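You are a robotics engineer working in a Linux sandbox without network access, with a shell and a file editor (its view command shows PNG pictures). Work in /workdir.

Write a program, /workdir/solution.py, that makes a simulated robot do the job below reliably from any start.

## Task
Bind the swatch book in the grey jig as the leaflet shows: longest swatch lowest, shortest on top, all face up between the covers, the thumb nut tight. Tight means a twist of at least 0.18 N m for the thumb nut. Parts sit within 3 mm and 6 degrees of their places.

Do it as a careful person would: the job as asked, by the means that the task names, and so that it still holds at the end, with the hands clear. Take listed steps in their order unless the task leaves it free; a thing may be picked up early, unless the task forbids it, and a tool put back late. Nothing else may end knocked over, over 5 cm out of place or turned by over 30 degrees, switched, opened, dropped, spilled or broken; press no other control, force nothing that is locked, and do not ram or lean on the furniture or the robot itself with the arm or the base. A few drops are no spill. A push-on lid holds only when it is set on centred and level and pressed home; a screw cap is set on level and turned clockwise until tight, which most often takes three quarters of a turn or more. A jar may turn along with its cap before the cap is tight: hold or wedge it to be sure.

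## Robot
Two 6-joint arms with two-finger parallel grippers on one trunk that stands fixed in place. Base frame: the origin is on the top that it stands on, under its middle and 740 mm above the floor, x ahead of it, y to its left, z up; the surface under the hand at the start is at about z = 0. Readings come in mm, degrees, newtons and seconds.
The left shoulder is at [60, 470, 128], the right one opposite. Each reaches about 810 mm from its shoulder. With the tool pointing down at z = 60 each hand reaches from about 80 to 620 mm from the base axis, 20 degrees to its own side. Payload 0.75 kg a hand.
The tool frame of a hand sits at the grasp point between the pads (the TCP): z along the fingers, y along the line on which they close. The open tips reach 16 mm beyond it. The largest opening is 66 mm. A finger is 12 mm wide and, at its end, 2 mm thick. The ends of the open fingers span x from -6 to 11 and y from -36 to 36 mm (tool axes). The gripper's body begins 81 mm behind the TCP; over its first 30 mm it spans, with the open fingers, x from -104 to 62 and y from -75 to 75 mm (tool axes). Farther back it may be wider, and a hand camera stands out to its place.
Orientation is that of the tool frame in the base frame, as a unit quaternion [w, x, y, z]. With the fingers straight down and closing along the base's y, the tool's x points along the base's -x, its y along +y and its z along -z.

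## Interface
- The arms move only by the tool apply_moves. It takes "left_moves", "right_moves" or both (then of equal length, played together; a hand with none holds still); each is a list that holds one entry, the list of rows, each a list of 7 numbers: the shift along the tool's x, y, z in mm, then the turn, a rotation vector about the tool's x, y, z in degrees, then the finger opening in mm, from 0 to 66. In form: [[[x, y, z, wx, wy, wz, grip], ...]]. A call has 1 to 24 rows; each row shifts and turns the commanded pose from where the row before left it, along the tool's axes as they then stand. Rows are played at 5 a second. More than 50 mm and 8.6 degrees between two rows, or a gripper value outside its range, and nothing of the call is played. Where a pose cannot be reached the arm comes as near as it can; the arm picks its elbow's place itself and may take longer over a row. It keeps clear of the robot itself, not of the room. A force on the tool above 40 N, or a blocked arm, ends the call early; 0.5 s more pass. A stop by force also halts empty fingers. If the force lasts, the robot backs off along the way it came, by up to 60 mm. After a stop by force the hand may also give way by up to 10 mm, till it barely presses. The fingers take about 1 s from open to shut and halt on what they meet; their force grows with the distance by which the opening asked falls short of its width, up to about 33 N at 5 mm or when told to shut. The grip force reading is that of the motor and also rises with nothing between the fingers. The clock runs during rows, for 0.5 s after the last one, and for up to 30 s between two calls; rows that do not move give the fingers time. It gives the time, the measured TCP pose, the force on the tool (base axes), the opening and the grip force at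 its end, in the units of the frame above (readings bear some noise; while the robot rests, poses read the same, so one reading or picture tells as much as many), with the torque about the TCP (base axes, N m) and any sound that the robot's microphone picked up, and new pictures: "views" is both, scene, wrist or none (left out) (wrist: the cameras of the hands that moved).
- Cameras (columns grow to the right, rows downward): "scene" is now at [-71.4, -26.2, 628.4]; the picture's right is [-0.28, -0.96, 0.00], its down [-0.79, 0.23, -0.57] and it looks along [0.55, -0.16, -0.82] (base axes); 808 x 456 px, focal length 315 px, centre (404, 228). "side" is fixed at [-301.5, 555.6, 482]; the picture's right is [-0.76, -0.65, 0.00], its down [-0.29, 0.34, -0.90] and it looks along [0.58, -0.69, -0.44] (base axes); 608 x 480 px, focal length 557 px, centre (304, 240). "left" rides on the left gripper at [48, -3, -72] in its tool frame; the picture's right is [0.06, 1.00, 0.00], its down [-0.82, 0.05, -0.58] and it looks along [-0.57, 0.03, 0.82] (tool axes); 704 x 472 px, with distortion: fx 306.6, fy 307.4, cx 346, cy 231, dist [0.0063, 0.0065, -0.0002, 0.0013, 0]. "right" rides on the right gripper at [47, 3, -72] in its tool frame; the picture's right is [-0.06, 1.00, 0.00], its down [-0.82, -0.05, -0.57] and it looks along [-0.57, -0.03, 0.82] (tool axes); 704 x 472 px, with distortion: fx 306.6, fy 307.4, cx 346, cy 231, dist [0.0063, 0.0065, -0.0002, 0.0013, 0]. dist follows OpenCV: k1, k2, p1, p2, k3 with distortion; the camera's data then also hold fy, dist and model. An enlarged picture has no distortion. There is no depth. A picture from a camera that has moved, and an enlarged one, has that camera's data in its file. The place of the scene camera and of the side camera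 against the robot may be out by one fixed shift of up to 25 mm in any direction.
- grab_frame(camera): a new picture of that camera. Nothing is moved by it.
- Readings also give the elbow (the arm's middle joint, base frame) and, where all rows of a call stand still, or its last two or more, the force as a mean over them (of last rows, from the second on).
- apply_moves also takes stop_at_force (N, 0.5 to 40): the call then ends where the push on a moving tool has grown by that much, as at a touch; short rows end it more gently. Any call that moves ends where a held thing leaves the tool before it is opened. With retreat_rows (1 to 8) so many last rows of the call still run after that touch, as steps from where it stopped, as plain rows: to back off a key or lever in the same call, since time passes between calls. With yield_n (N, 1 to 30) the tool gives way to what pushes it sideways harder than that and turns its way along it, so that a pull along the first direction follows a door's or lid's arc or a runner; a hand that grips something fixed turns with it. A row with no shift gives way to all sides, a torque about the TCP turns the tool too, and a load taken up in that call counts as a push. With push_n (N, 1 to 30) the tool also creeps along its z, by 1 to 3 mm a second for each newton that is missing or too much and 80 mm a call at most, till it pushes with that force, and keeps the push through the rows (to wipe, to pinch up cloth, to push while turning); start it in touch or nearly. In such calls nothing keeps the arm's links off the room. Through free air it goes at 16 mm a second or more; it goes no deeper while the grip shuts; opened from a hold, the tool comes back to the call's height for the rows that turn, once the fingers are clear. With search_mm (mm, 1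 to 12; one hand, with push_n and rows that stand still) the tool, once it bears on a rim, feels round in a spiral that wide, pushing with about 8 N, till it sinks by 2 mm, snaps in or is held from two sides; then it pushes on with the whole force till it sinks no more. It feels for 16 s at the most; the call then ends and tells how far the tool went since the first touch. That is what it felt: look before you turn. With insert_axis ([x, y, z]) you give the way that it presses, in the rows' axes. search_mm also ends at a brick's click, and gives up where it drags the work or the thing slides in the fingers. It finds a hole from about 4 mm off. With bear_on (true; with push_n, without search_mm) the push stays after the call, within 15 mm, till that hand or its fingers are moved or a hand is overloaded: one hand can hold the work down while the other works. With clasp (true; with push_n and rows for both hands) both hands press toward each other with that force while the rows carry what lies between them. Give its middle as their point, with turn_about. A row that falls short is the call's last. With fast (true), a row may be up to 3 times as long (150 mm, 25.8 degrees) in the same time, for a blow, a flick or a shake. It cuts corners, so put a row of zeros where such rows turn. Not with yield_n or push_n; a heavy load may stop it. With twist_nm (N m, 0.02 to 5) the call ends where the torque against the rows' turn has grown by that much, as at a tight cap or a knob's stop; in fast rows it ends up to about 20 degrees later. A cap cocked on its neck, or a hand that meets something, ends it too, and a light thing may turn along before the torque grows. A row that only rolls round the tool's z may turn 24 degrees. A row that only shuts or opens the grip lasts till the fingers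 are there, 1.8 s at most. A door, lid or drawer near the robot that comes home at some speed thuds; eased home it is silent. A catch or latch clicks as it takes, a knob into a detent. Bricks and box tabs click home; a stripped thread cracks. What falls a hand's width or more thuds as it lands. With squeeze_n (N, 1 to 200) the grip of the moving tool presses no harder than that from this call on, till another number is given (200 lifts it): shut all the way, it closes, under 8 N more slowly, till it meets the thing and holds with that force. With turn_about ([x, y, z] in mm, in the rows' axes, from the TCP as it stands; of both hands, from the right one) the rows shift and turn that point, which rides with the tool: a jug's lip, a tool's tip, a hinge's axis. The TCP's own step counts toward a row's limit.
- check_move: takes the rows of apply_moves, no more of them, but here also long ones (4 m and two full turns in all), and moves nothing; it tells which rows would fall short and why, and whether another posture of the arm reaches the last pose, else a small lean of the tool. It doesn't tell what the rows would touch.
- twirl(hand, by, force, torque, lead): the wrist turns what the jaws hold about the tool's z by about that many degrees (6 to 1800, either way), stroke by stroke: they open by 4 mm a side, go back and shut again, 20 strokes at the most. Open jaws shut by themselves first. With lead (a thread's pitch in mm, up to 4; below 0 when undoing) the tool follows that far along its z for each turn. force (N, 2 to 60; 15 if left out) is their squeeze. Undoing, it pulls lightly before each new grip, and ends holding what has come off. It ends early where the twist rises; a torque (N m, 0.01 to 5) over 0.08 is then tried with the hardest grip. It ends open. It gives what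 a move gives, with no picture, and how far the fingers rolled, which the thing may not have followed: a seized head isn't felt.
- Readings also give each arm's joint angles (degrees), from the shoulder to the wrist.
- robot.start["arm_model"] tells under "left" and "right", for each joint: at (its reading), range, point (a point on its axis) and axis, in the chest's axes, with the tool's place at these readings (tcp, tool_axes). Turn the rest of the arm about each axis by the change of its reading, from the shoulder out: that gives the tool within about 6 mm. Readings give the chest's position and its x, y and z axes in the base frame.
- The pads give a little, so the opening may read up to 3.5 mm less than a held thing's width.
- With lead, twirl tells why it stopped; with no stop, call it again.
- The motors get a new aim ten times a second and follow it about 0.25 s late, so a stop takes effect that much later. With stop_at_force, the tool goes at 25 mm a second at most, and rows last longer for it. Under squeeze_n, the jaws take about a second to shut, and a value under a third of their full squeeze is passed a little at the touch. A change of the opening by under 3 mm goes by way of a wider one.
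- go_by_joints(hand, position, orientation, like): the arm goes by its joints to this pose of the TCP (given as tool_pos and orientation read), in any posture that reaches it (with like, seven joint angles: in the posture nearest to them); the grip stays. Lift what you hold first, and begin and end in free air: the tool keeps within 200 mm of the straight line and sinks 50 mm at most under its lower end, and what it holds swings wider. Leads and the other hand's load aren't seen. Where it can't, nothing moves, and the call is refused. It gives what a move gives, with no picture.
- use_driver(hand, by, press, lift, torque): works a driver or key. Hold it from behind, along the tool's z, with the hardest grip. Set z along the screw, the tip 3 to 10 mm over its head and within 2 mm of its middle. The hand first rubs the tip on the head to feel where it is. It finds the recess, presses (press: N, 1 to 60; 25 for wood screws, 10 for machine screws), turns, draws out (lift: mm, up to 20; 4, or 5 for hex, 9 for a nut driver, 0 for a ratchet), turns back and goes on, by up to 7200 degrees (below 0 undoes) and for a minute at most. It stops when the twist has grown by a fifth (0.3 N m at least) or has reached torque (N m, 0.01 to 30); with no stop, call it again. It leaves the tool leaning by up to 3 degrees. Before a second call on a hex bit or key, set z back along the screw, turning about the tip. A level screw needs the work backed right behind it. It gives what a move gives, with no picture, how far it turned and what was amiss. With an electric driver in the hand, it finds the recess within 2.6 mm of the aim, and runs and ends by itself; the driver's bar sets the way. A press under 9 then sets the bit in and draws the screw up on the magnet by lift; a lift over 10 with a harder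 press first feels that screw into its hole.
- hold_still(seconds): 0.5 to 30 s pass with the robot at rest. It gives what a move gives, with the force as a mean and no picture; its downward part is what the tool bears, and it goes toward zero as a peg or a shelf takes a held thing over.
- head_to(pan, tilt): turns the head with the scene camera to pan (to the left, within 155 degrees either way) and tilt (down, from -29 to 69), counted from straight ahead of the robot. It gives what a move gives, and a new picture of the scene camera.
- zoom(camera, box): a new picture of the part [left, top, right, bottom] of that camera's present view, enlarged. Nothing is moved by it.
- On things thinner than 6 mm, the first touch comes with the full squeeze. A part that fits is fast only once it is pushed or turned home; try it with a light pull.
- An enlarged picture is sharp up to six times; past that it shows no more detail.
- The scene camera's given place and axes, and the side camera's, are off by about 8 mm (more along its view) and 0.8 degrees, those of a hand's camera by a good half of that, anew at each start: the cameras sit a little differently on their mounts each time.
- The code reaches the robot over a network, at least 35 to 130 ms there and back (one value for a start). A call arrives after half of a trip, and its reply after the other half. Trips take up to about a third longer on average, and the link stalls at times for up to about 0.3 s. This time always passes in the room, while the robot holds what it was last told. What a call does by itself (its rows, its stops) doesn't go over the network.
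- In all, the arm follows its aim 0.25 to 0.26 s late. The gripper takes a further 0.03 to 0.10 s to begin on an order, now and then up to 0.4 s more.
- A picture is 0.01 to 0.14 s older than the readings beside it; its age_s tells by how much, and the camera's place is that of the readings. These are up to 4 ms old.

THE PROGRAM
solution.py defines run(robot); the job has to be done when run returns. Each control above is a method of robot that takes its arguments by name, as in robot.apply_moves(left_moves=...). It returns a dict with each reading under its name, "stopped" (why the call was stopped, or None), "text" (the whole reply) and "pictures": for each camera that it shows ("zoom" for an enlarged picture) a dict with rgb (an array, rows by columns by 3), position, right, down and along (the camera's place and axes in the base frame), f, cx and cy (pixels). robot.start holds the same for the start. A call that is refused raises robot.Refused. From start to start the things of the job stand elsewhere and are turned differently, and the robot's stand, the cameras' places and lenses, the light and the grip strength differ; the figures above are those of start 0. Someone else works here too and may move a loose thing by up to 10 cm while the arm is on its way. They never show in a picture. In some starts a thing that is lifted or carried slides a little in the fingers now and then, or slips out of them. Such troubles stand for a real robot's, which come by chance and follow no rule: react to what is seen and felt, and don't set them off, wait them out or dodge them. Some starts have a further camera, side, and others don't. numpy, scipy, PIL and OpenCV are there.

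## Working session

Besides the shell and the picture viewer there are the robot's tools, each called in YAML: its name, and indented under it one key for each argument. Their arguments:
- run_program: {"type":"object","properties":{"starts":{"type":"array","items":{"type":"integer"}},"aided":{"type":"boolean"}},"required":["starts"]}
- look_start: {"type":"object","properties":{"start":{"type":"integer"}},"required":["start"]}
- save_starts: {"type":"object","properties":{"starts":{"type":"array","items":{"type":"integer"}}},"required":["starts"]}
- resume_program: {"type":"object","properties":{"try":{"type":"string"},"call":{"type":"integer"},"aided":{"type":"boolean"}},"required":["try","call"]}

Start 0 reads:
t: 0.0
left_tool_pos: [349.1, 46.0, 231.5]
left_orientation: [-0.008, 0.005, 1.0, 0.01]
left_wrist_force: [1.2, -2.6, 1.6]
left_moment: [0.05, 0.0, -0.01]
left_width: 66.0
left_finger_force: 0.0
left_joint angles: [55.7, 40.6, 0.0, 27.0, 0.1, 113.8, 55.1]
left_elbow: [196.6, 270.1, 315.9]
right_tool_pos: [305.5, -285.9, 322.9]
right_orientation: [-0.006, -0.002, 1.0, -0.006]
right_wrist_force: [0.8, 1.2, -0.4]
right_moment: [0.01, 0.02, -0.02]
right_width: 66.1
right_finger_force: 0.1
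right_joint angles: [36.9, -6.7, 0.0, 79.3, -0.1, 108.4, 36.6]
right_elbow: [80.0, -457.0, 433.9]
chest position: [0.0, -0.1, 128.1]
chest axes: [[1.0, -0.0002, 0.0], [0.0002, 1.0, 0.0], [0.0, 0.0, 1.0]]
head pan, tilt: [-16.5, 55.1]
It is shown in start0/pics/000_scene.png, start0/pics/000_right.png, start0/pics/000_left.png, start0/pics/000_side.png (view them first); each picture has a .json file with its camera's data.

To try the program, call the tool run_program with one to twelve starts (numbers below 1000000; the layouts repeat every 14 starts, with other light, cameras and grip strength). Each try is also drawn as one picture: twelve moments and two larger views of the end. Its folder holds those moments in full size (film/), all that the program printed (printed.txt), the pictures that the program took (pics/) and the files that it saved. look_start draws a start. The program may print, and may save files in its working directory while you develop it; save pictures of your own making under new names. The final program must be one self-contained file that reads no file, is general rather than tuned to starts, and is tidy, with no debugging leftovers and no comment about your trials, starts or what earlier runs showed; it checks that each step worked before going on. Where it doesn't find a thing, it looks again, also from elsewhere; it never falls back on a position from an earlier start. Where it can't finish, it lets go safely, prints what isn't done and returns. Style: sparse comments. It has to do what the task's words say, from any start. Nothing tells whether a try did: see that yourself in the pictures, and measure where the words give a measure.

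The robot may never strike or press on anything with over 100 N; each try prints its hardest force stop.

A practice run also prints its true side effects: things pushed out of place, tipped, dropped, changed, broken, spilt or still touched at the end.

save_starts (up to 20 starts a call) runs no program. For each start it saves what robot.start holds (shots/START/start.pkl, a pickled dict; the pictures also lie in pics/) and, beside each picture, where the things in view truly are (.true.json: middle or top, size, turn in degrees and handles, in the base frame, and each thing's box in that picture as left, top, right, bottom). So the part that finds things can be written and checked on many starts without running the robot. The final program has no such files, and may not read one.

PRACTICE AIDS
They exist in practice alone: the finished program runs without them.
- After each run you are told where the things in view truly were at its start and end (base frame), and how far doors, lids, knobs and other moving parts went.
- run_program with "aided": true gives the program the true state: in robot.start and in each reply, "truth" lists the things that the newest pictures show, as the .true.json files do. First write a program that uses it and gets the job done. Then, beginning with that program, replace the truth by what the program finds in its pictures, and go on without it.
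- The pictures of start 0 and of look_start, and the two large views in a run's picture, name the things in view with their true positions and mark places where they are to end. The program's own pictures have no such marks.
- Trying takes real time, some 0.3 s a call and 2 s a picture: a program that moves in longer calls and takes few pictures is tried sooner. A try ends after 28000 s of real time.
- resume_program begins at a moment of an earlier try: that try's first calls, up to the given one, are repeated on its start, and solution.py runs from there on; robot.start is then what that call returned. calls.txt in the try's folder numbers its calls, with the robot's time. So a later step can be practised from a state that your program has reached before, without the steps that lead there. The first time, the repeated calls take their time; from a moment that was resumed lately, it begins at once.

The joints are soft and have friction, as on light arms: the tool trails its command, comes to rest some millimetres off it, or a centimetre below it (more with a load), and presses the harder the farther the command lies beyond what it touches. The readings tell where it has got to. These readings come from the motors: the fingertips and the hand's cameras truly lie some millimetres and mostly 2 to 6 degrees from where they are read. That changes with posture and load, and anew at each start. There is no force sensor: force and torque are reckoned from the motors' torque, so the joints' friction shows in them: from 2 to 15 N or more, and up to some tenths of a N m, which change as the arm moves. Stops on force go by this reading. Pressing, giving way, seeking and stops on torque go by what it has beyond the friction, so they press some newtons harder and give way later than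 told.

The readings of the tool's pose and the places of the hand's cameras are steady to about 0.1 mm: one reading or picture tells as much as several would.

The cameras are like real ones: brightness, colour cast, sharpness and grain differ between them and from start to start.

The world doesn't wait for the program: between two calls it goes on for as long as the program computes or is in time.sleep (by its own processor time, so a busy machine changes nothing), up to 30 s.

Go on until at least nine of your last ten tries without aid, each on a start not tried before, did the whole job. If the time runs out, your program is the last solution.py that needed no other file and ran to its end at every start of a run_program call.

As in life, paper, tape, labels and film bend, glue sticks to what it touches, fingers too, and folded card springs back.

```bash
cd /workdir; ls -laR . | head -50; for f in start0/pics/*.json; do echo $f; cat $f; echo; done; nproc; free -g; python3 -V
```

```text
.:
total 16
drwxr-xr-x  4 agent agent 4096 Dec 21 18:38 .
drwxr-xr-x 22 root  root  4096 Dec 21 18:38 ..
drwxr-xr-x  2 agent agent 4096 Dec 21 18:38 pics
drwxr-xr-x  3 agent agent 4096 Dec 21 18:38 start0

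./pics:
total 8
drwxr-xr-x 2 agent agent 4096 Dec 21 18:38 .
drwxr-xr-x 4 agent agent 4096 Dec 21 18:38 ..

./start0:
total 12
drwxr-xr-x 3 agent agent 4096 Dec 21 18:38 .
drwxr-xr-x 4 agent agent 4096 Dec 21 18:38 ..
drwxr-xr-x 2 agent agent 4096 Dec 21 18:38 pics

./start0/pics:
total 1716
drwxr-xr-x 2 agent agent   4096 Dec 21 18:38 .
drwxr-xr-x 3 agent agent   4096 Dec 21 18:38 ..
-rw-r--r-- 1 agent agent    269 Jan  1  1970 000_left.json
-rw-r--r-- 1 agent agent 389094 Jan  1  1970 000_left.png
-rw-r--r-- 1 agent agent    275 Jan  1  1970 000_right.json
-rw-r--r-- 1 agent agent 400608 Jan  1  1970 000_right.png
-rw-r--r-- 1 agent agent    193 Jan  1  1970 000_scene.json
-rw-r--r-- 1 agent agent 510691 Jan  1  1970 000_scene.png
-rw-r--r-- 1 agent agent    197 Jan  1  1970 000_side.json
-rw-r--r-- 1 agent agent 430000 Jan  1  1970 000_side.png
start0/pics/000_left.json
{"position": [303.1, 41.6, 303.0], "right": [-0.049, 0.9987, 0.0184], "down": [0.8253, 0.03, 0.5639], "along": [0.5626, 0.0428, -0.8256], "f": 306.6, "cx": 346.0, "cy": 231.0, "fy": 307.4, "dist": [0.0063, 0.0065, -0.0002, 0.0013, 0], "model": "radial", "age_s": 0.045}
start0/pics/000_right.json
{"position": [258.9, -282.0, 395.2], "right": [0.0567, 0.9984, -0.0136], "down": [0.824, -0.0391, 0.5653], "along": [0.5638, -0.0433, -0.8248], "f": 306.6, "cx": 346.0, "cy": 231.0, "fy": 307.4, "dist": [0.0063, 0.0065, -0.0002, 0.0013, 0], "model": "radial", "age_s": 0.028}
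start0/pics/000_scene.json
{"position": [-71.4, -26.2, 628.4], "right": [-0.2842, -0.9588, 0.0], "down": [-0.786, 0.233, -0.5727], "along": [0.549, -0.1627, -0.8198], "f": 315.3, "cx": 404.0, "cy": 228.0, "age_s": 0.022}
start0/pics/000_side.json
{"position": [-301.5, 555.6, 482.0], "right": [-0.7641, -0.6451, 0.0], "down": [-0.2853, 0.3379, -0.8969], "along": [0.5786, -0.6853, -0.4422], "f": 557.1, "cx": 304.0, "cy": 240.0, "age_s": 0.077}
2
               total        used        free      shared  buff/cache   available
Mem:               3           0           3           0           0           3
Swap:              0           0           0
Python 3.13.15
```

View /workdir/start0/pics/000_scene.png

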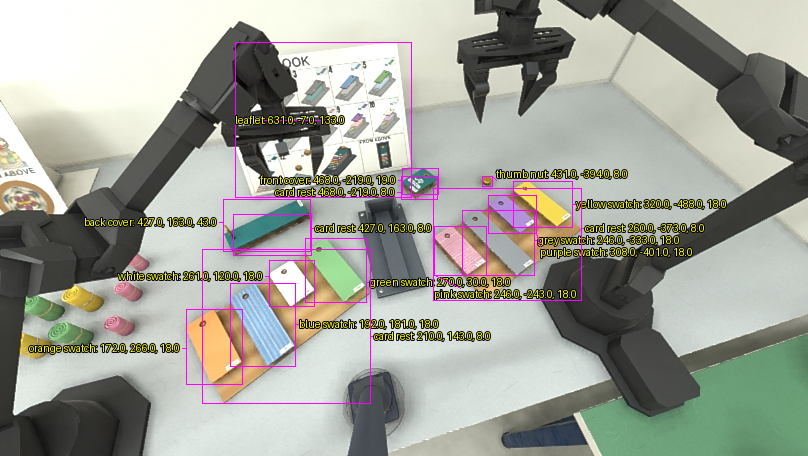

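View /workdir/start0/pics/000_right.png

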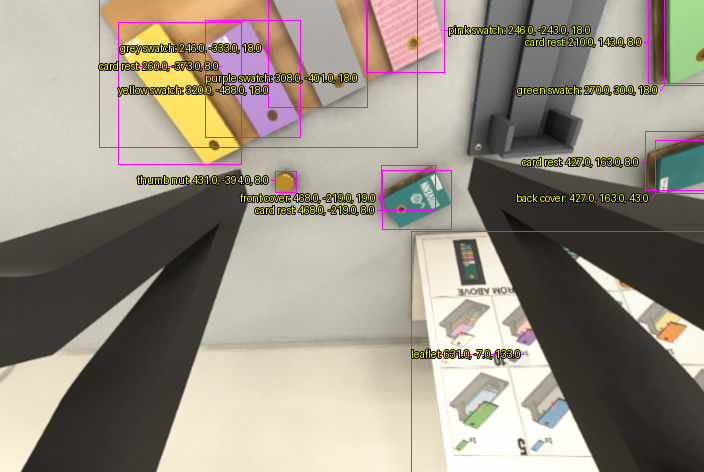

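View /workdir/start0/pics/000_left.png

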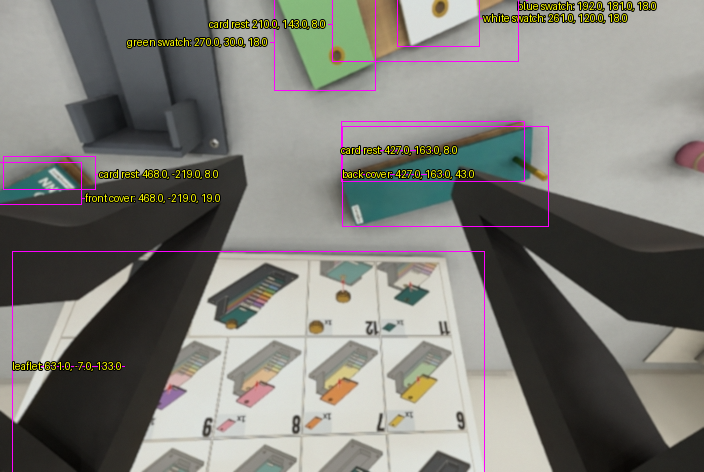

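View /workdir/start0/pics/000_side.png

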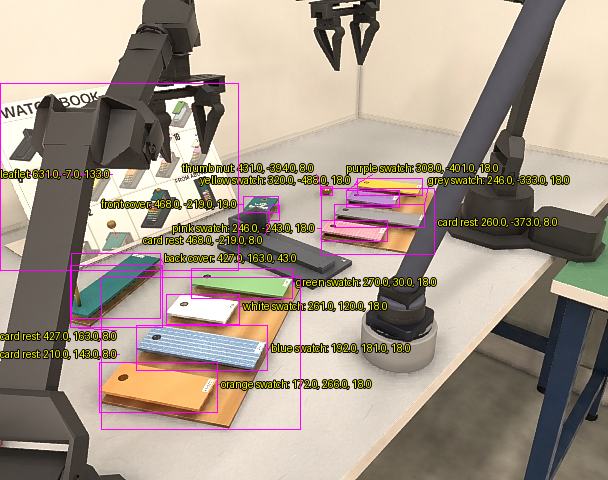

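save_starts:
  starts: [0,1,2,3,4,5,6,7,8,9,10,11,12,13]

```text
shots/0: start.pkl, pics/000_scene.true.json, pics/000_right.true.json, pics/000_left.true.json, pics/000_side.true.json
shots/1: start.pkl, pics/000_scene.true.json, pics/000_right.true.json, pics/000_left.true.json, pics/000_side.true.json
shots/2: start.pkl, pics/000_scene.true.json, pics/000_right.true.json, pics/000_left.true.json, pics/000_side.true.json
shots/3: start.pkl, pics/000_scene.true.json, pics/000_right.true.json, pics/000_left.true.json, pics/000_side.true.json
shots/4: start.pkl, pics/000_scene.true.json, pics/000_right.true.json, pics/000_left.true.json, pics/000_side.true.json
shots/5: start.pkl, pics/000_scene.true.json, pics/000_right.true.json, pics/000_left.true.json, pics/000_side.true.json
shots/6: start.pkl, pics/000_scene.true.json, pics/000_right.true.json, pics/000_left.true.json, pics/000_side.true.json
shots/7: start.pkl, pics/000_scene.true.json, pics/000_right.true.json, pics/000_left.true.json, pics/000_side.true.json
shots/8: start.pkl, pics/000_scene.true.json, pics/000_right.true.json, pics/000_left.true.json, pics/000_side.true.json
shots/9: start.pkl, pics/000_scene.true.json, pics/000_right.true.json, pics/000_left.true.json, pics/000_side.true.json
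shots/10: start.pkl, pics/000_scene.true.json, pics/000_right.true.json, pics/000_left.true.json, pics/000_side.true.json
shots/11: start.pkl, pics/000_scene.true.json, pics/000_right.true.json, pics/000_left.true.json, pics/000_side.true.json
shots/12: start.pkl, pics/000_scene.true.json, pics/000_right.true.json, pics/000_left.true.json, pics/000_side.true.json
shots/13: start.pkl, pics/000_scene.true.json, pics/000_right.true.json, pics/000_left.true.json, pics/000_side.true.json
```

```bash
cd /workdir; ls -R shots/0; cat shots/0/pics/000_scene.true.json; echo; python3 -c "
import pickle
s=pickle.load(open('shots/0/start.pkl','rb'))
for k,v in s.items():
    if k=='pictures':
        for c,p in v.items(): print(c,{a:(b if a!='rgb' else b.shape) for a,b in p.items()})
    else: print(k,repr(v))
"; pip list 2>/dev/null
```

```text
shots/0:
pics
start.pkl

shots/0/pics:
000_left.json
000_left.png
000_left.true.json
000_right.json
000_right.png
000_right.true.json
000_scene.json
000_scene.png
000_scene.true.json
000_side.json
000_side.png
000_side.true.json
{"time_s": 0.0, "things": [{"name": "back cover", "centre": [427.0, 163.0, 43.0], "size": [54.0, 186.0, 55.0], "yaw": 20.0, "tilt": 0, "foot_top_z": [16.0, 71.0], "box": [223, 199, 310, 251]}, {"name": "grey swatch", "centre": [246.0, -333.0, 18.0], "size": [54.0, 176.0, 4.0], "yaw": -70.0, "tilt": 0, "foot_top_z": [16.0, 20.0], "box": [462, 210, 534, 275]}, {"name": "blue swatch", "centre": [192.0, 181.0, 18.0], "size": [54.0, 164.0, 4.0], "yaw": -65.0, "tilt": 0, "foot_top_z": [16.0, 20.0], "box": [230, 283, 295, 366]}, {"name": "green swatch", "centre": [270.0, 30.0, 18.0], "size": [54.0, 152.0, 4.0], "yaw": -65.0, "tilt": 0, "foot_top_z": [16.0, 20.0], "box": [305, 238, 366, 302]}, {"name": "yellow swatch", "centre":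 [320.0, -488.0, 18.0], "size": [54.0, 140.0, 4.0], "yaw": -70.0, "tilt": 0, "foot_top_z": [16.0, 20.0], "box": [513, 181, 572, 227]}, {"name": "orange swatch", "centre": [172.0, 266.0, 18.0], "size": [54.0, 128.0, 4.0], "yaw": -65.0, "tilt": 0, "foot_top_z": [16.0, 20.0], "box": [186, 309, 242, 384]}, {"name": "pink swatch", "centre": [246.0, -243.0, 18.0], "size": [54.0, 116.0, 4.0], "yaw": -70.0, "tilt": 0, "foot_top_z": [16.0, 20.0], "box": [434, 226, 486, 275]}, {"name": "purple swatch", "centre": [308.0, -401.0, 18.0], "size": [54.0, 104.0, 4.0], "yaw": -70.0, "tilt": 0, "foot_top_z": [16.0, 20.0], "box": [488, 195, 536, 233]}, {"name": "white swatch", "centre": [261.0, 120.0, 18.0], "size": [54.0, 92.0, 4.0], "yaw": -65.0, "tilt": 0, "foot_top_z": [16.0, 20.0], "box": [269, 260, 314, 306]}, {"name": "front cover", "centre": [468.0, -219.0, 19.0], "size": [54.0, 78.0, 5.0], "yaw": -153.0, "tilt": 0, "foot_top_z": [16.0, 21.0], "box": [402, 168, 438, 194]}, {"name": "thumb nut", "centre": [431.0, -394.0, 8.0], "size": [26.0, 26.0, 15.0], "yaw": -93.0, "tilt": 0, "foot_top_z": [0.0, 15.0], "box": [482, 176, 492, 186]}, {"name": "card rest", "centre": [427.0, 163.0, 8.0], "size": [56.0, 186.0, 16.0], "yaw": 20.0, "tilt": 0, "foot_top_z": [0.0, 16.0], "box": [233, 214, 311, 255]}, {"name": "card rest", "centre": [210.0, 143.0, 8.0], "size": [311.0, 164.0, 16.0], "yaw": -65.0, "tilt": 0, "foot_top_z": [0.0, 16.0], "box": [202, 249, 370, 403]}, {"name": "leaflet", "centre": [631.0, -7.0, 133.0], "size": [420.0, 193.0, 265.0], "yaw": -90.0, "tilt": 0, "foot_top_z": [0.0, 265.0], "box": [235, 42, 411, 197]}, {"name": "card rest", "centre": [260.0, -373.0, 8.0], "size": [311.0, 176.0, 16.0], "yaw": -70.0, "tilt": 0, "foot_top_z": [0.0, 16.0], "box": [433, 188, 581, 300]}, {"name":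 "card rest", "centre": [468.0, -219.0, 8.0], "size": [56.0, 78.0, 16.0], "yaw": -153.0, "tilt": 0, "foot_top_z": [0.0, 16.0], "box": [401, 176, 437, 199]}]}
stopped None
text 't: 0.0\nleft_tool_pos: [349.1, 46.0, 231.5]\nleft_orientation: [-0.008, 0.005, 1.0, 0.01]\nleft_wrist_force: [1.2, -2.6, 1.6]\nleft_moment: [0.05, 0.0, -0.01]\nleft_width: 66.0\nleft_finger_force: 0.0\nleft_joint angles: [55.7, 40.6, 0.0, 27.0, 0.1, 113.8, 55.1]\nleft_elbow: [196.6, 270.1, 315.9]\nright_tool_pos: [305.5, -285.9, 322.9]\nright_orientation: [-0.006, -0.002, 1.0, -0.006]\nright_wrist_force: [0.8, 1.2, -0.4]\nright_moment: [0.01, 0.02, -0.02]\nright_width: 66.1\nright_finger_force: 0.1\nright_joint angles: [36.9, -6.7, 0.0, 79.3, -0.1, 108.4, 36.6]\nright_elbow: [80.0, -457.0, 433.9]\nchest position: [0.0, -0.1, 128.1]\nchest axes: [[1.0, -0.0002, 0.0], [0.0002, 1.0, 0.0], [0.0, 0.0, 1.0]]\nhead pan, tilt: [-16.5, 55.1]'
t 0.0
left_tool_pos [349.1, 46.0, 231.5]
left_orientation [-0.008, 0.005, 1.0, 0.01]
left_wrist_force [1.2, -2.6, 1.6]
left_moment [0.05, 0.0, -0.01]
left_width 66.0
left_finger_force 0.0
left_joint angles [55.7, 40.6, 0.0, 27.0, 0.1, 113.8, 55.1]
left_elbow [196.6, 270.1, 315.9]
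right_tool_pos [305.5, -285.9, 322.9]
right_orientation [-0.006, -0.002, 1.0, -0.006]
right_wrist_force [0.8, 1.2, -0.4]
right_moment [0.01, 0.02, -0.02]
right_width 66.1
right_finger_force 0.1
right_joint angles [36.9, -6.7, 0.0, 79.3, -0.1, 108.4, 36.6]
right_elbow [80.0, -457.0, 433.9]
chest position [0.0, -0.1, 128.1]
chest axes [[1.0, -0.0002, 0.0], [0.0002, 1.0, 0.0], [0.0, 0.0, 1.0]]
head pan, tilt [-16.5, 55.1]
scene {'position': array([-71.4, -26.2, 628.4]), 'right': array([-0.2842, -0.9588,  0.    ]), 'down': array([-0.786 ,  0.233 , -0.5727]), 'along': array([ 0.549 , -0.1627, -0.8198]), 'f': 315.3, 'cx': 404.0, 'cy': 228.0, 'age_s': 0.022, 'rgb': (456, 808, 3)}
right {'position': array([ 258.9, -282. ,  395.2]), 'right': array([ 0.0567,  0.9984, -0.0136]), 'down': array([ 0.824 , -0.0391,  0.5653]), 'along': array([ 0.5638, -0.0433, -0.8248]), 'f': 306.6, 'cx': 346.0, 'cy': 231.0, 'fy': 307.4, 'dist': array([ 0.0063,  0.0065, -0.0002,  0.0013,  0.    ]), 'model': 'radial', 'age_s': 0.028, 'rgb': (472, 704, 3)}
left {'position': array([303.1,  41.6, 303. ]), 'right': array([-0.049 ,  0.9987,  0.0184]), 'down': array([0.8253, 0.03  , 0.5639]), 'along': array([ 0.5626,  0.0428, -0.8256]), 'f': 306.6, 'cx': 346.0, 'cy': 231.0, 'fy': 307.4, 'dist': array([ 0.0063,  0.0065, -0.0002,  0.0013,  0.    ]), 'model': 'radial', 'age_s': 0.045, 'rgb': (472, 704, 3)}
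side {'position': array([-301.5,  555.6,  482. ]), 'right': array([-0.7641, -0.6451,  0.    ]), 'down': array([-0.2853,  0.3379, -0.8969]), 'along': array([ 0.5786, -0.6853, -0.4422]), 'f': 557.1, 'cx': 304.0, 'cy': 240.0, 'age_s': 0.077, 'rgb': (480, 608, 3)}
arm_model {'left': {'at': [55.67, 40.6, 0.0, 27.05, 0.13, 113.75, 55.12], 'range': [[-175.0, 175.0], [-104.0, 70.0], [0.0, 0.0], [2.0, 178.0], [-175.0, 175.0], [-105.0, 126.0], [-175.0, 175.0]], 'point': [[60.0, 470.0, -48.0], [60.0, 470.0, 0.0], [60.0, 470.0, 0.0], [195.6, 271.5, 189.1], [299.9, 118.7, 265.1], [352.1, 42.3, 303.2], [350.5, 44.3, 198.5]], 'axis': [[0.0, 0.0, -1.0], [0.8258, 0.564, 0.0], [0.0, 0.0, 0.0], [0.8258, 0.564, 0.0], [-0.5216, 0.7637, -0.3804], [0.8262, 0.5633, -0.0021], [0.0155, -0.019, 0.9997]], 'slides': [False, False, False, False, False, False, False], 'tcp': [349.1, 46.1, 103.5], 'tool_axes': [[-0.9998, 0.0096, 0.0149], [0.0098, 0.9998, 0.0188], [-0.0147, 0.019, -0.9997]]}, 'right': {'at': [36.91, -6.71, 0.0, 79.34, -0.1, 108.38, 36.62], 'range': [[-175.0, 175.0], [-104.0, 70.0], [0.0, 0.0], [2.0, 178.0], [-175.0, 175.0], [-105.0, 126.0], [-175.0, 175.0]], 'point': [[60.0, -470.0, -48.0], [60.0, -470.0, 0.0], [60.0, -470.0, 0.0], [79.3, -455.5, 304.9], [231.9, -340.9, 364.7], [308.2, -283.6, 394.5], [306.8, -284.8, 289.8]], 'axis': [[0.0, 0.0, 1.0], [-0.6006, 0.7996, 0.0], [0.0, 0.0, 0.0], [-0.6006, 0.7996, 0.0], [0.7631, 0.5732, 0.2986], [-0.6002, 0.7999, -0.0016], [-0.0131, -0.0118, -0.9998]], 'slides': [False, False, False, False, False, False, False], 'tcp': [305.6, -285.9, 194.8], 'tool_axes': [[-0.9999, -0.0038, 0.0124], [-0.0039, 0.9999, -0.0118], [-0.0123, -0.0118, -0.9999]]}}
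```

```bash
cd /workdir; python3 -c "
import pickle,json,glob
for i in range(14):
    s=pickle.load(open(f'shots/{i}/start.pkl','rb'))
    print('---',i,list(s['pictures']),s['left_tool_pos'],s['right_tool_pos'],s['head pan, tilt'],s['chest position'],s['pictures']['scene']['position'],s['pictures']['scene']['f'],s['pictures']['left']['f'], s['arm_model']['left']['point'][1])
    T={}
    for f in glob.glob(f'shots/{i}/pics/*.true.json'):
        for t in json.load(open(f))['things']:
            T[(t['name'],tuple(t['centre']))]=t
    for k,t in T.items(): print('  ',t['name'],t['centre'],t['size'],t['yaw'], [x for x in t if x not in ('name','centre','size','yaw','tilt','foot_top_z','box')])
"; python3 -c "
import numpy, scipy, cv2, PIL; print(numpy.__version__, scipy.__version__, cv2.__version__, PIL.__version__)
import importlib
for m in ['matplotlib','torch','sklearn','skimage','numba','mujoco']:
    try: importlib.import_module(m); print(m,'ok')
    except Exception as e: print(m,'no')
"; which gcc g++
```

```text
--- 0 ['scene', 'right', 'left', 'side'] [349.1, 46.0, 231.5] [305.5, -285.9, 322.9] [-16.5, 55.1] [0.0, -0.1, 128.1] [-71.4 -26.2 628.4] 315.3 306.6 [60.0, 470.0, 0.0]
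   back cover [427.0, 163.0, 43.0] [54.0, 186.0, 55.0] 20.0 []
   grey swatch [246.0, -333.0, 18.0] [54.0, 176.0, 4.0] -70.0 []
   blue swatch [192.0, 181.0, 18.0] [54.0, 164.0, 4.0] -65.0 []
   green swatch [270.0, 30.0, 18.0] [54.0, 152.0, 4.0] -65.0 []
   yellow swatch [320.0, -488.0, 18.0] [54.0, 140.0, 4.0] -70.0 []
   orange swatch [172.0, 266.0, 18.0] [54.0, 128.0, 4.0] -65.0 []
   pink swatch [246.0, -243.0, 18.0] [54.0, 116.0, 4.0] -70.0 []
   purple swatch [308.0, -401.0, 18.0] [54.0, 104.0, 4.0] -70.0 []
   white swatch [261.0, 120.0, 18.0] [54.0, 92.0, 4.0] -65.0 []
   front cover [468.0, -219.0, 19.0] [54.0, 78.0, 5.0] -153.0 []
   thumb nut [431.0, -394.0, 8.0] [26.0, 26.0, 15.0] -93.0 []
   card rest [427.0, 163.0, 8.0] [56.0, 186.0, 16.0] 20.0 []
   card rest [210.0, 143.0, 8.0] [311.0, 164.0, 16.0] -65.0 []
   leaflet [631.0, -7.0, 133.0] [420.0, 193.0, 265.0] -90.0 []
   card rest [260.0, -373.0, 8.0] [311.0, 176.0, 16.0] -70.0 []
   card rest [468.0, -219.0, 8.0] [56.0, 78.0, 16.0] -153.0 []
--- 1 ['scene', 'right', 'left', 'side'] [311.4, 167.5, 233.8] [262.4, -120.5, 288.1] [3.7, 57.7] [0.0, 0.1, 128.1] [-72.    5.8 624.2] 311.5 306.6 [60.0, 470.0, 0.0]
   back cover [456.0, 215.0, 43.0] [54.0, 186.0, 55.0] -25.0 []
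   grey swatch [255.0, -198.0, 18.0] [54.0, 176.0, 4.0] -108.0 []
   blue swatch [237.0, 327.0, 18.0] [54.0, 164.0, 4.0] -101.0 []
   green swatch [211.0, 158.0, 18.0] [54.0, 152.0, 4.0] -101.0 []
   yellow swatch [219.0, -365.0, 18.0] [54.0, 140.0, 4.0] -108.0 []
   orange swatch [270.0, 407.0, 18.0] [54.0, 128.0, 4.0] -101.0 []
   pink swatch [310.0, -126.0, 18.0] [54.0, 116.0, 4.0] -108.0 []
   purple swatch [262.0, -290.0, 18.0] [54.0, 104.0, 4.0] -108.0 []
   white swatch [257.0, 236.0, 18.0] [54.0, 92.0, 4.0] -101.0 []
   front cover [435.0, -200.0, 19.0] [54.0, 78.0, 5.0] 167.0 []
   thumb nut [501.0, -196.0, 8.0] [26.0, 26.0, 15.0] -80.0 []
   card rest [229.0, 285.0, 8.0] [311.0, 164.0, 16.0] -101.0 []
   card rest [456.0, 215.0, 8.0] [56.0, 186.0, 16.0] -25.0 []
   card rest [241.0, -238.0, 8.0] [311.0, 176.0, 16.0] -108.0 []
   card rest [435.0, -200.0, 8.0] [56.0, 78.0, 16.0] 167.0 []
   leaflet [644.0, -35.0, 133.0] [420.0, 193.0, 265.0] -90.0 []
--- 2 ['scene', 'right', 'left', 'side'] [349.3, 229.5, 254.2] [330.1, -123.4, 257.4] [4.4, 56.1] [-0.0, 0.0, 128.1] [-69.5   7.  626.8] 305.7 306.6 [60.0, 470.0, 0.0]
   back cover [488.0, 282.0, 38.0] [54.0, 186.0, 55.0] 1.0 []
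   grey swatch [227.0, -164.0, 18.0] [54.0, 176.0, 4.0] -78.0 []
   blue swatch [277.0, 330.0, 18.0] [54.0, 164.0, 4.0] -110.0 []
   green swatch [224.0, 169.0, 18.0] [54.0, 152.0, 4.0] -110.0 []
   yellow swatch [279.0, -327.0, 18.0] [54.0, 140.0, 4.0] -78.0 []
   orange swatch [323.0, 404.0, 18.0] [54.0, 128.0, 4.0] -110.0 []
   pink swatch [240.0, -75.0, 18.0] [54.0, 116.0, 4.0] -78.0 []
   purple swatch [280.0, -240.0, 18.0] [54.0, 104.0, 4.0] -78.0 []
   white swatch [282.0, 238.0, 18.0] [54.0, 92.0, 4.0] -110.0 []
   front cover [428.0, -61.0, 19.0] [54.0, 78.0, 5.0] -171.0 []
   thumb nut [426.0, -209.0, 8.0] [26.0, 26.0, 15.0] -13.0 []
   card rest [262.0, 291.0, 8.0] [311.0, 164.0, 16.0] -110.0 []
   card rest [454.0, 269.0, 8.0] [56.0, 186.0, 16.0] -1.0 []
   card rest [428.0, -61.0, 8.0] [56.0, 78.0, 16.0] -171.0 []
   card rest [236.0, -206.0, 8.0] [311.0, 176.0, 16.0] -78.0 []
   leaflet [620.0, 162.0, 133.0] [420.0, 193.0, 265.0] -91.0 []
--- 3 ['scene', 'right', 'left', 'side'] [330.6, 122.7, 232.9] [314.3, -159.4, 233.7] [0.3, 56.2] [-0.2, 0.0, 128.0] [-6.940e+01  5.000e-01  6.266e+02] 366.8 306.6 [60.0, 470.0, 0.0]
   back cover [453.0, 165.0, 43.0] [54.0, 186.0, 55.0] 0.0 []
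   grey swatch [289.0, -230.0, 18.0] [54.0, 176.0, 4.0] -96.0 []
   blue swatch [255.0, 295.0, 18.0] [54.0, 164.0, 4.0] -75.0 []
   green swatch [305.0, 132.0, 18.0] [54.0, 152.0, 4.0] -75.0 []
   yellow swatch [288.0, -401.0, 18.0] [54.0, 140.0, 4.0] -96.0 []
   orange swatch [251.0, 382.0, 18.0] [54.0, 128.0, 4.0] -75.0 []
   pink swatch [328.0, -149.0, 18.0] [54.0, 116.0, 4.0] -96.0 []
   purple swatch [316.0, -318.0, 18.0] [54.0, 104.0, 4.0] -96.0 []
   white swatch [312.0, 222.0, 18.0] [54.0, 92.0, 4.0] -75.0 []
   front cover [444.0, -172.0, 19.0] [54.0, 78.0, 5.0] -163.0 []
   thumb nut [484.0, -252.0, 8.0] [26.0, 26.0, 15.0] 87.0 []
   card rest [285.0, -272.0, 8.0] [311.0, 176.0, 16.0] -96.0 []
   card rest [453.0, 165.0, 8.0] [56.0, 186.0, 16.0] 0.0 []
   card rest [444.0, -172.0, 8.0] [56.0, 78.0, 16.0] -163.0 []
   card rest [266.0, 254.0, 8.0] [311.0, 164.0, 16.0] -75.0 []
   leaflet [629.0, 49.0, 133.0] [420.0, 193.0, 265.0] -84.0 []
--- 4 ['scene', 'right', 'left', 'side'] [347.0, 61.9, 231.6] [343.1, -296.0, 281.9] [6.2, 67.7] [-0.2, 0.1, 127.8] [-89.7   7.6 610.4] 304.9 306.6 [60.0, 470.0, 0.0]
   back cover [409.0, 121.0, 43.0] [54.0, 186.0, 55.0] 4.0 []
   grey swatch [244.0, -279.0, 18.0] [54.0, 176.0, 4.0] -93.0 []
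   blue swatch [206.0, 235.0, 18.0] [54.0, 164.0, 4.0] -67.0 []
   green swatch [276.0, 80.0, 18.0] [54.0, 152.0, 4.0] -67.0 []
   yellow swatch [255.0, -450.0, 18.0] [54.0, 140.0, 4.0] -93.0 []
   orange swatch [190.0, 320.0, 18.0] [54.0, 128.0, 4.0] -67.0 []
   pink swatch [278.0, -195.0, 18.0] [54.0, 116.0, 4.0] -93.0 []
   purple swatch [276.0, -365.0, 18.0] [54.0, 104.0, 4.0] -93.0 []
   white swatch [271.0, 170.0, 18.0] [54.0, 92.0, 4.0] -67.0 []
   front cover [453.0, -240.0, 19.0] [54.0, 78.0, 5.0] -170.0 []
   thumb nut [468.0, -334.0, 8.0] [26.0, 26.0, 15.0] -98.0 []
   card rest [409.0, 121.0, 8.0] [56.0, 186.0, 16.0] 4.0 []
   card rest [242.0, -321.0, 8.0] [311.0, 176.0, 16.0] -93.0 []
   card rest [222.0, 196.0, 8.0] [311.0, 164.0, 16.0] -67.0 []
   card rest [453.0, -240.0, 8.0] [56.0, 78.0, 16.0] -170.0 []
   leaflet [640.0, 11.0, 133.0] [420.0, 193.0, 265.0] -89.0 []
--- 5 ['scene', 'right', 'left', 'side'] [345.2, 71.0, 231.5] [302.7, -183.1, 280.4] [-4.5, 53.8] [-0.1, 0.0, 127.7] [-66.   -7.5 630.5] 294.7 306.6 [60.0, 470.0, 0.0]
   back cover [450.0, 98.0, 43.0] [54.0, 186.0, 55.0] 3.0 []
   grey swatch [231.0, -291.0, 18.0] [54.0, 176.0, 4.0] -81.0 []
   blue swatch [283.0, 261.0, 18.0] [54.0, 164.0, 4.0] -102.0 []
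   green swatch [254.0, 93.0, 18.0] [54.0, 152.0, 4.0] -102.0 []
   yellow swatch [276.0, -456.0, 18.0] [54.0, 140.0, 4.0] -81.0 []
   orange swatch [317.0, 340.0, 18.0] [54.0, 128.0, 4.0] -102.0 []
   pink swatch [247.0, -203.0, 18.0] [54.0, 116.0, 4.0] -81.0 []
   purple swatch [280.0, -369.0, 18.0] [54.0, 104.0, 4.0] -81.0 []
   white swatch [301.0, 170.0, 18.0] [54.0, 92.0, 4.0] -102.0 []
   front cover [433.0, -193.0, 19.0] [54.0, 78.0, 5.0] 144.0 []
   thumb nut [424.0, -359.0, 8.0] [26.0, 26.0, 15.0] -99.0 []
   card rest [450.0, 98.0, 8.0] [56.0, 186.0, 16.0] 3.0 []
   card rest [274.0, 219.0, 8.0] [311.0, 164.0, 16.0] -102.0 []
   card rest [433.0, -193.0, 8.0] [56.0, 78.0, 16.0] 144.0 []
   card rest [238.0, -333.0, 8.0] [311.0, 176.0, 16.0] -81.0 []
   leaflet [609.0, -66.0, 133.0] [420.0, 193.0, 265.0] -89.0 []
--- 6 ['scene', 'right', 'left', 'side'] [314.9, 160.8, 233.2] [341.7, -84.7, 232.5] [10.3, 52.3] [0.2, -0.2, 128.1] [-65.   17.3 633.1] 364.9 306.6 [60.0, 470.0, 0.0]
   back cover [384.0, 255.0, 43.0] [54.0, 186.0, 55.0] -3.0 []
   grey swatch [241.0, -181.0, 18.0] [54.0, 176.0, 4.0] -70.0 []
   blue swatch [253.0, 342.0, 18.0] [54.0, 164.0, 4.0] -90.0 []
   green swatch [258.0, 172.0, 18.0] [54.0, 152.0, 4.0] -90.0 []
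   yellow swatch [317.0, -334.0, 18.0] [54.0, 140.0, 4.0] -70.0 []
   orange swatch [271.0, 427.0, 18.0] [54.0, 128.0, 4.0] -90.0 []
   pink swatch [239.0, -91.0, 18.0] [54.0, 116.0, 4.0] -70.0 []
   purple swatch [304.0, -248.0, 18.0] [54.0, 104.0, 4.0] -70.0 []
   white swatch [288.0, 257.0, 18.0] [54.0, 92.0, 4.0] -90.0 []
   front cover [461.0, -59.0, 19.0] [54.0, 78.0, 5.0] -172.0 []
   thumb nut [467.0, -248.0, 8.0] [26.0, 26.0, 15.0] -80.0 []
   card rest [461.0, -59.0, 8.0] [56.0, 78.0, 16.0] -172.0 []
   card rest [384.0, 255.0, 8.0] [56.0, 186.0, 16.0] -3.0 []
   card rest [253.0, 299.0, 8.0] [311.0, 164.0, 16.0] -90.0 []
   card rest [255.0, -220.0, 8.0] [311.0, 176.0, 16.0] -70.0 []
   leaflet [636.0, 107.0, 133.0] [420.0, 193.0, 265.0] -96.0 []
--- 7 ['scene', 'right', 'left', 'side'] [343.6, 80.3, 231.7] [356.6, -216.6, 233.6] [-6.3, 67.2] [0.0, -0.1, 127.9] [-88.8  -7.9 611. ] 275.6 306.6 [60.0, 470.0, 0.0]
   back cover [357.0, 229.0, 43.0] [54.0, 186.0, 55.0] -2.0 []
   grey swatch [244.0, -258.0, 18.0] [54.0, 176.0, 4.0] -87.0 []
   blue swatch [211.0, 238.0, 18.0] [54.0, 164.0, 4.0] -87.0 []
   green swatch [227.0, 68.0, 18.0] [54.0, 152.0, 4.0] -87.0 []
   yellow swatch [272.0, -426.0, 18.0] [54.0, 140.0, 4.0] -87.0 []
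   orange swatch [224.0, 324.0, 18.0] [54.0, 128.0, 4.0] -87.0 []
   pink swatch [268.0, -171.0, 18.0] [54.0, 116.0, 4.0] -87.0 []
   purple swatch [284.0, -340.0, 18.0] [54.0, 104.0, 4.0] -87.0 []
   white swatch [252.0, 155.0, 18.0] [54.0, 92.0, 4.0] -87.0 []
   front cover [397.0, -188.0, 19.0] [54.0, 78.0, 5.0] 168.0 []
   thumb nut [392.0, -350.0, 8.0] [26.0, 26.0, 15.0] -85.0 []
   card rest [397.0, -188.0, 8.0] [56.0, 78.0, 16.0] 168.0 []
   card rest [246.0, -300.0, 8.0] [311.0, 176.0, 16.0] -87.0 []
   leaflet [567.0, 27.0, 133.0] [420.0, 193.0, 265.0] -95.0 []
   card rest [357.0, 229.0, 8.0] [56.0, 186.0, 16.0] -2.0 []
   card rest [213.0, 195.0, 8.0] [311.0, 164.0, 16.0] -87.0 []
--- 8 ['scene', 'right', 'left', 'side'] [344.9, 74.0, 231.7] [309.9, -280.8, 291.8] [2.7, 54.8] [-0.1, -0.0, 128.0] [-67.4   4.4 628.8] 277.1 306.6 [60.0, 470.0, 0.0]
   back cover [425.0, 150.0, 43.0] [54.0, 186.0, 55.0] 11.0 []
   grey swatch [271.0, -327.0, 18.0] [54.0, 176.0, 4.0] -83.0 []
   blue swatch [269.0, 221.0, 18.0] [54.0, 164.0, 4.0] -97.0 []
   green swatch [255.0, 51.0, 18.0] [54.0, 152.0, 4.0] -97.0 []
   yellow swatch [309.0, -494.0, 18.0] [54.0, 140.0, 4.0] -83.0 []
   orange swatch [297.0, 303.0, 18.0] [54.0, 128.0, 4.0] -97.0 []
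   pink swatch [291.0, -239.0, 18.0] [54.0, 116.0, 4.0] -83.0 []
   purple swatch [317.0, -407.0, 18.0] [54.0, 104.0, 4.0] -83.0 []
   white swatch [295.0, 132.0, 18.0] [54.0, 92.0, 4.0] -97.0 []
   front cover [429.0, -233.0, 19.0] [54.0, 78.0, 5.0] -175.0 []
   thumb nut [421.0, -360.0, 8.0] [26.0, 26.0, 15.0] 74.0 []
   card rest [425.0, 150.0, 8.0] [56.0, 186.0, 16.0] 11.0 []
   card rest [264.0, 178.0, 8.0] [311.0, 164.0, 16.0] -97.0 []
   card rest [276.0, -369.0, 8.0] [311.0, 176.0, 16.0] -83.0 []
   card rest [429.0, -233.0, 8.0] [56.0, 78.0, 16.0] -175.0 []
   leaflet [620.0, -132.0, 133.0] [420.0, 193.0, 265.0] -94.0 []
--- 9 ['scene', 'right', 'left', 'side'] [345.3, 235.6, 234.0] [337.6, -99.5, 253.1] [8.0, 56.1] [0.1, 0.0, 128.0] [-70.1  12.7 626.8] 292.5 306.6 [60.0, 470.0, 0.0]
   back cover [466.0, 265.0, 43.0] [54.0, 186.0, 55.0] 3.0 []
   grey swatch [228.0, -143.0, 18.0] [54.0, 176.0, 4.0] -109.0 []
   blue swatch [320.0, 344.0, 18.0] [54.0, 164.0, 4.0] -91.0 []
   green swatch [323.0, 174.0, 18.0] [54.0, 152.0, 4.0] -91.0 []
   yellow swatch [189.0, -310.0, 18.0] [54.0, 140.0, 4.0] -109.0 []
   orange swatch [339.0, 429.0, 18.0] [54.0, 128.0, 4.0] -91.0 []
   pink swatch [284.0, -73.0, 18.0] [54.0, 116.0, 4.0] -109.0 []
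   purple swatch [234.0, -235.0, 18.0] [54.0, 104.0, 4.0] -109.0 []
   white swatch [355.0, 259.0, 18.0] [54.0, 92.0, 4.0] -91.0 []
   front cover [450.0, -6.0, 19.0] [54.0, 78.0, 5.0] -168.0 []
   thumb nut [497.0, -225.0, 8.0] [26.0, 26.0, 15.0] -66.0 []
   card rest [319.0, 302.0, 8.0] [311.0, 164.0, 16.0] -91.0 []
   card rest [466.0, 265.0, 8.0] [56.0, 186.0, 16.0] 3.0 []
   card rest [450.0, -6.0, 8.0] [56.0, 78.0, 16.0] -168.0 []
   card rest [214.0, -183.0, 8.0] [311.0, 176.0, 16.0] -109.0 []
   leaflet [654.0, 35.0, 133.0] [420.0, 193.0, 265.0] -93.0 []
--- 10 ['scene', 'right', 'left', 'side'] [350.8, 41.6, 231.7] [350.4, -226.7, 234.1] [7.3, 59.0] [0.0, -0.0, 128.1] [-74.6  10.9 622.3] 315.3 306.6 [60.0, 470.0, 0.0]
   back cover [458.0, 149.0, 43.0] [54.0, 186.0, 55.0] 2.0 []
   grey swatch [254.0, -276.0, 18.0] [54.0, 176.0, 4.0] -78.0 []
   blue swatch [209.0, 259.0, 18.0] [54.0, 164.0, 4.0] -72.0 []
   green swatch [268.0, 99.0, 18.0] [54.0, 152.0, 4.0] -72.0 []
   yellow swatch [306.0, -439.0, 18.0] [54.0, 140.0, 4.0] -78.0 []
   orange swatch [199.0, 345.0, 18.0] [54.0, 128.0, 4.0] -72.0 []
   pink swatch [266.0, -187.0, 18.0] [54.0, 116.0, 4.0] -78.0 []
   purple swatch [306.0, -352.0, 18.0] [54.0, 104.0, 4.0] -78.0 []
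   white swatch [270.0, 189.0, 18.0] [54.0, 92.0, 4.0] -72.0 []
   front cover [488.0, -241.0, 19.0] [54.0, 78.0, 5.0] -162.0 []
   thumb nut [432.0, -360.0, 8.0] [26.0, 26.0, 15.0] -32.0 []
   card rest [263.0, -318.0, 8.0] [311.0, 176.0, 16.0] -78.0 []
   card rest [488.0, -241.0, 8.0] [56.0, 78.0, 16.0] -162.0 []
   card rest [458.0, 149.0, 8.0] [56.0, 186.0, 16.0] 2.0 []
   leaflet [632.0, 58.0, 133.0] [420.0, 193.0, 265.0] -98.0 []
   card rest [222.0, 218.0, 8.0] [311.0, 164.0, 16.0] -72.0 []
--- 11 ['scene', 'right', 'left', 'side'] [290.6, 202.9, 300.1] [346.7, -58.2, 231.9] [-5.0, 54.4] [0.0, 0.0, 128.0] [-67.   -8.1 629.5] 288.3 306.6 [60.0, 470.0, 0.0]
   back cover [398.0, 329.0, 43.0] [54.0, 186.0, 55.0] 9.0 []
   grey swatch [202.0, -171.0, 18.0] [54.0, 176.0, 4.0] -111.0 []
   blue swatch [234.0, 317.0, 18.0] [54.0, 164.0, 4.0] -101.0 []
   green swatch [206.0, 149.0, 18.0] [54.0, 152.0, 4.0] -101.0 []
   yellow swatch [158.0, -336.0, 18.0] [54.0, 140.0, 4.0] -111.0 []
   orange swatch [268.0, 396.0, 18.0] [54.0, 128.0, 4.0] -101.0 []
   pink swatch [260.0, -102.0, 18.0] [54.0, 116.0, 4.0] -111.0 []
   purple swatch [205.0, -263.0, 18.0] [54.0, 104.0, 4.0] -111.0 []
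   white swatch [253.0, 226.0, 18.0] [54.0, 92.0, 4.0] -101.0 []
   front cover [401.0, -138.0, 19.0] [54.0, 78.0, 5.0] -177.0 []
   thumb nut [473.0, -154.0, 8.0] [26.0, 26.0, 15.0] 167.0 []
   card rest [401.0, -138.0, 8.0] [56.0, 78.0, 16.0] -177.0 []
   card rest [226.0, 275.0, 8.0] [311.0, 164.0, 16.0] -101.0 []
   card rest [186.0, -211.0, 8.0] [311.0, 176.0, 16.0] -111.0 []
   card rest [398.0, 329.0, 8.0] [56.0, 186.0, 16.0] 9.0 []
   leaflet [641.0, 63.0, 133.0] [420.0, 193.0, 265.0] -91.0 []
--- 12 ['scene', 'right', 'left', 'side'] [287.8, 13.5, 231.3] [396.5, -416.7, 284.3] [-24.7, 64.6] [-0.1, 0.0, 127.9] [-90.6 -31.9 614.3] 325.5 306.6 [60.0, 470.0, 0.0]
   back cover [451.0, 117.0, 43.0] [54.0, 186.0, 55.0] 18.0 []
   grey swatch [237.0, -342.0, 18.0] [54.0, 176.0, 4.0] -74.0 []
   blue swatch [268.0, 192.0, 18.0] [54.0, 164.0, 4.0] -90.0 []
   green swatch [275.0, 22.0, 18.0] [54.0, 152.0, 4.0] -90.0 []
   yellow swatch [302.0, -500.0, 18.0] [54.0, 140.0, 4.0] -74.0 []
   orange swatch [286.0, 277.0, 18.0] [54.0, 128.0, 4.0] -90.0 []
   pink swatch [242.0, -252.0, 18.0] [54.0, 116.0, 4.0] -74.0 []
   purple swatch [296.0, -413.0, 18.0] [54.0, 104.0, 4.0] -74.0 []
   white swatch [304.0, 107.0, 18.0] [54.0, 92.0, 4.0] -90.0 []
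   front cover [441.0, -192.0, 19.0] [54.0, 78.0, 5.0] -173.0 []
   thumb nut [410.0, -373.0, 8.0] [26.0, 26.0, 15.0] -21.0 []
   card rest [268.0, 149.0, 8.0] [311.0, 164.0, 16.0] -90.0 []
   card rest [451.0, 117.0, 8.0] [56.0, 186.0, 16.0] 18.0 []
   card rest [249.0, -382.0, 8.0] [311.0, 176.0, 16.0] -74.0 []
   card rest [441.0, -192.0, 8.0] [56.0, 78.0, 16.0] -173.0 []
   leaflet [641.0, -163.0, 133.0] [420.0, 193.0, 265.0] -91.0 []
--- 13 ['scene', 'right', 'left', 'side'] [337.9, 103.3, 232.2] [285.9, -207.8, 295.3] [-5.6, 57.8] [-0.1, 0.1, 127.9] [-72.4  -8.6 624.2] 342.2 306.6 [60.0, 470.0, 0.0]
   back cover [444.0, 224.0, 43.0] [54.0, 186.0, 55.0] 2.0 []
   grey swatch [225.0, -279.0, 18.0] [54.0, 176.0, 4.0] -88.0 []
   blue swatch [263.0, 232.0, 18.0] [54.0, 164.0, 4.0] -75.0 []
   green swatch [312.0, 69.0, 18.0] [54.0, 152.0, 4.0] -75.0 []
   yellow swatch [250.0, -448.0, 18.0] [54.0, 140.0, 4.0] -88.0 []
   orange swatch [258.0, 319.0, 18.0] [54.0, 128.0, 4.0] -75.0 []
   pink swatch [251.0, -193.0, 18.0] [54.0, 116.0, 4.0] -88.0 []
   purple swatch [264.0, -363.0, 18.0] [54.0, 104.0, 4.0] -88.0 []
   white swatch [319.0, 159.0, 18.0] [54.0, 92.0, 4.0] -75.0 []
   front cover [409.0, -232.0, 19.0] [54.0, 78.0, 5.0] 149.0 []
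   thumb nut [376.0, -346.0, 8.0] [26.0, 26.0, 15.0] -60.0 []
   card rest [274.0, 191.0, 8.0] [311.0, 164.0, 16.0] -75.0 []
   card rest [444.0, 224.0, 8.0] [56.0, 186.0, 16.0] 2.0 []
   card rest [409.0, -232.0, 8.0] [56.0, 78.0, 16.0] 149.0 []
   card rest [226.0, -322.0, 8.0] [311.0, 176.0, 16.0] -88.0 []
   leaflet [617.0, -152.0, 133.0] [420.0, 193.0, 265.0] -96.0 []
2.3.5 1.16.1 4.12.0 12.3.0
matplotlib no
torch no
sklearn no
skimage no
numba no
mujoco okwhich: no gcc in (/usr/local/sbin:/usr/local/bin:/usr/sbin:/usr/bin:/sbin:/bin)
which: no g++ in (/usr/local/sbin:/usr/local/bin:/usr/sbin:/usr/bin:/sbin:/bin)
```

```bash
cd /workdir; python3 -c "
from PIL import Image
for g in range(4):
    W=Image.new('RGB',(1616,912))
    for j in range(4):
        i=g*4+j
        if i>13: break
        W.paste(Image.open(f'shots/{i}/pics/000_scene.png'),((j%2)*808,(j//2)*456))
    W.save(f'pics/m{g}.png')
"
```

```text
(no output)
```

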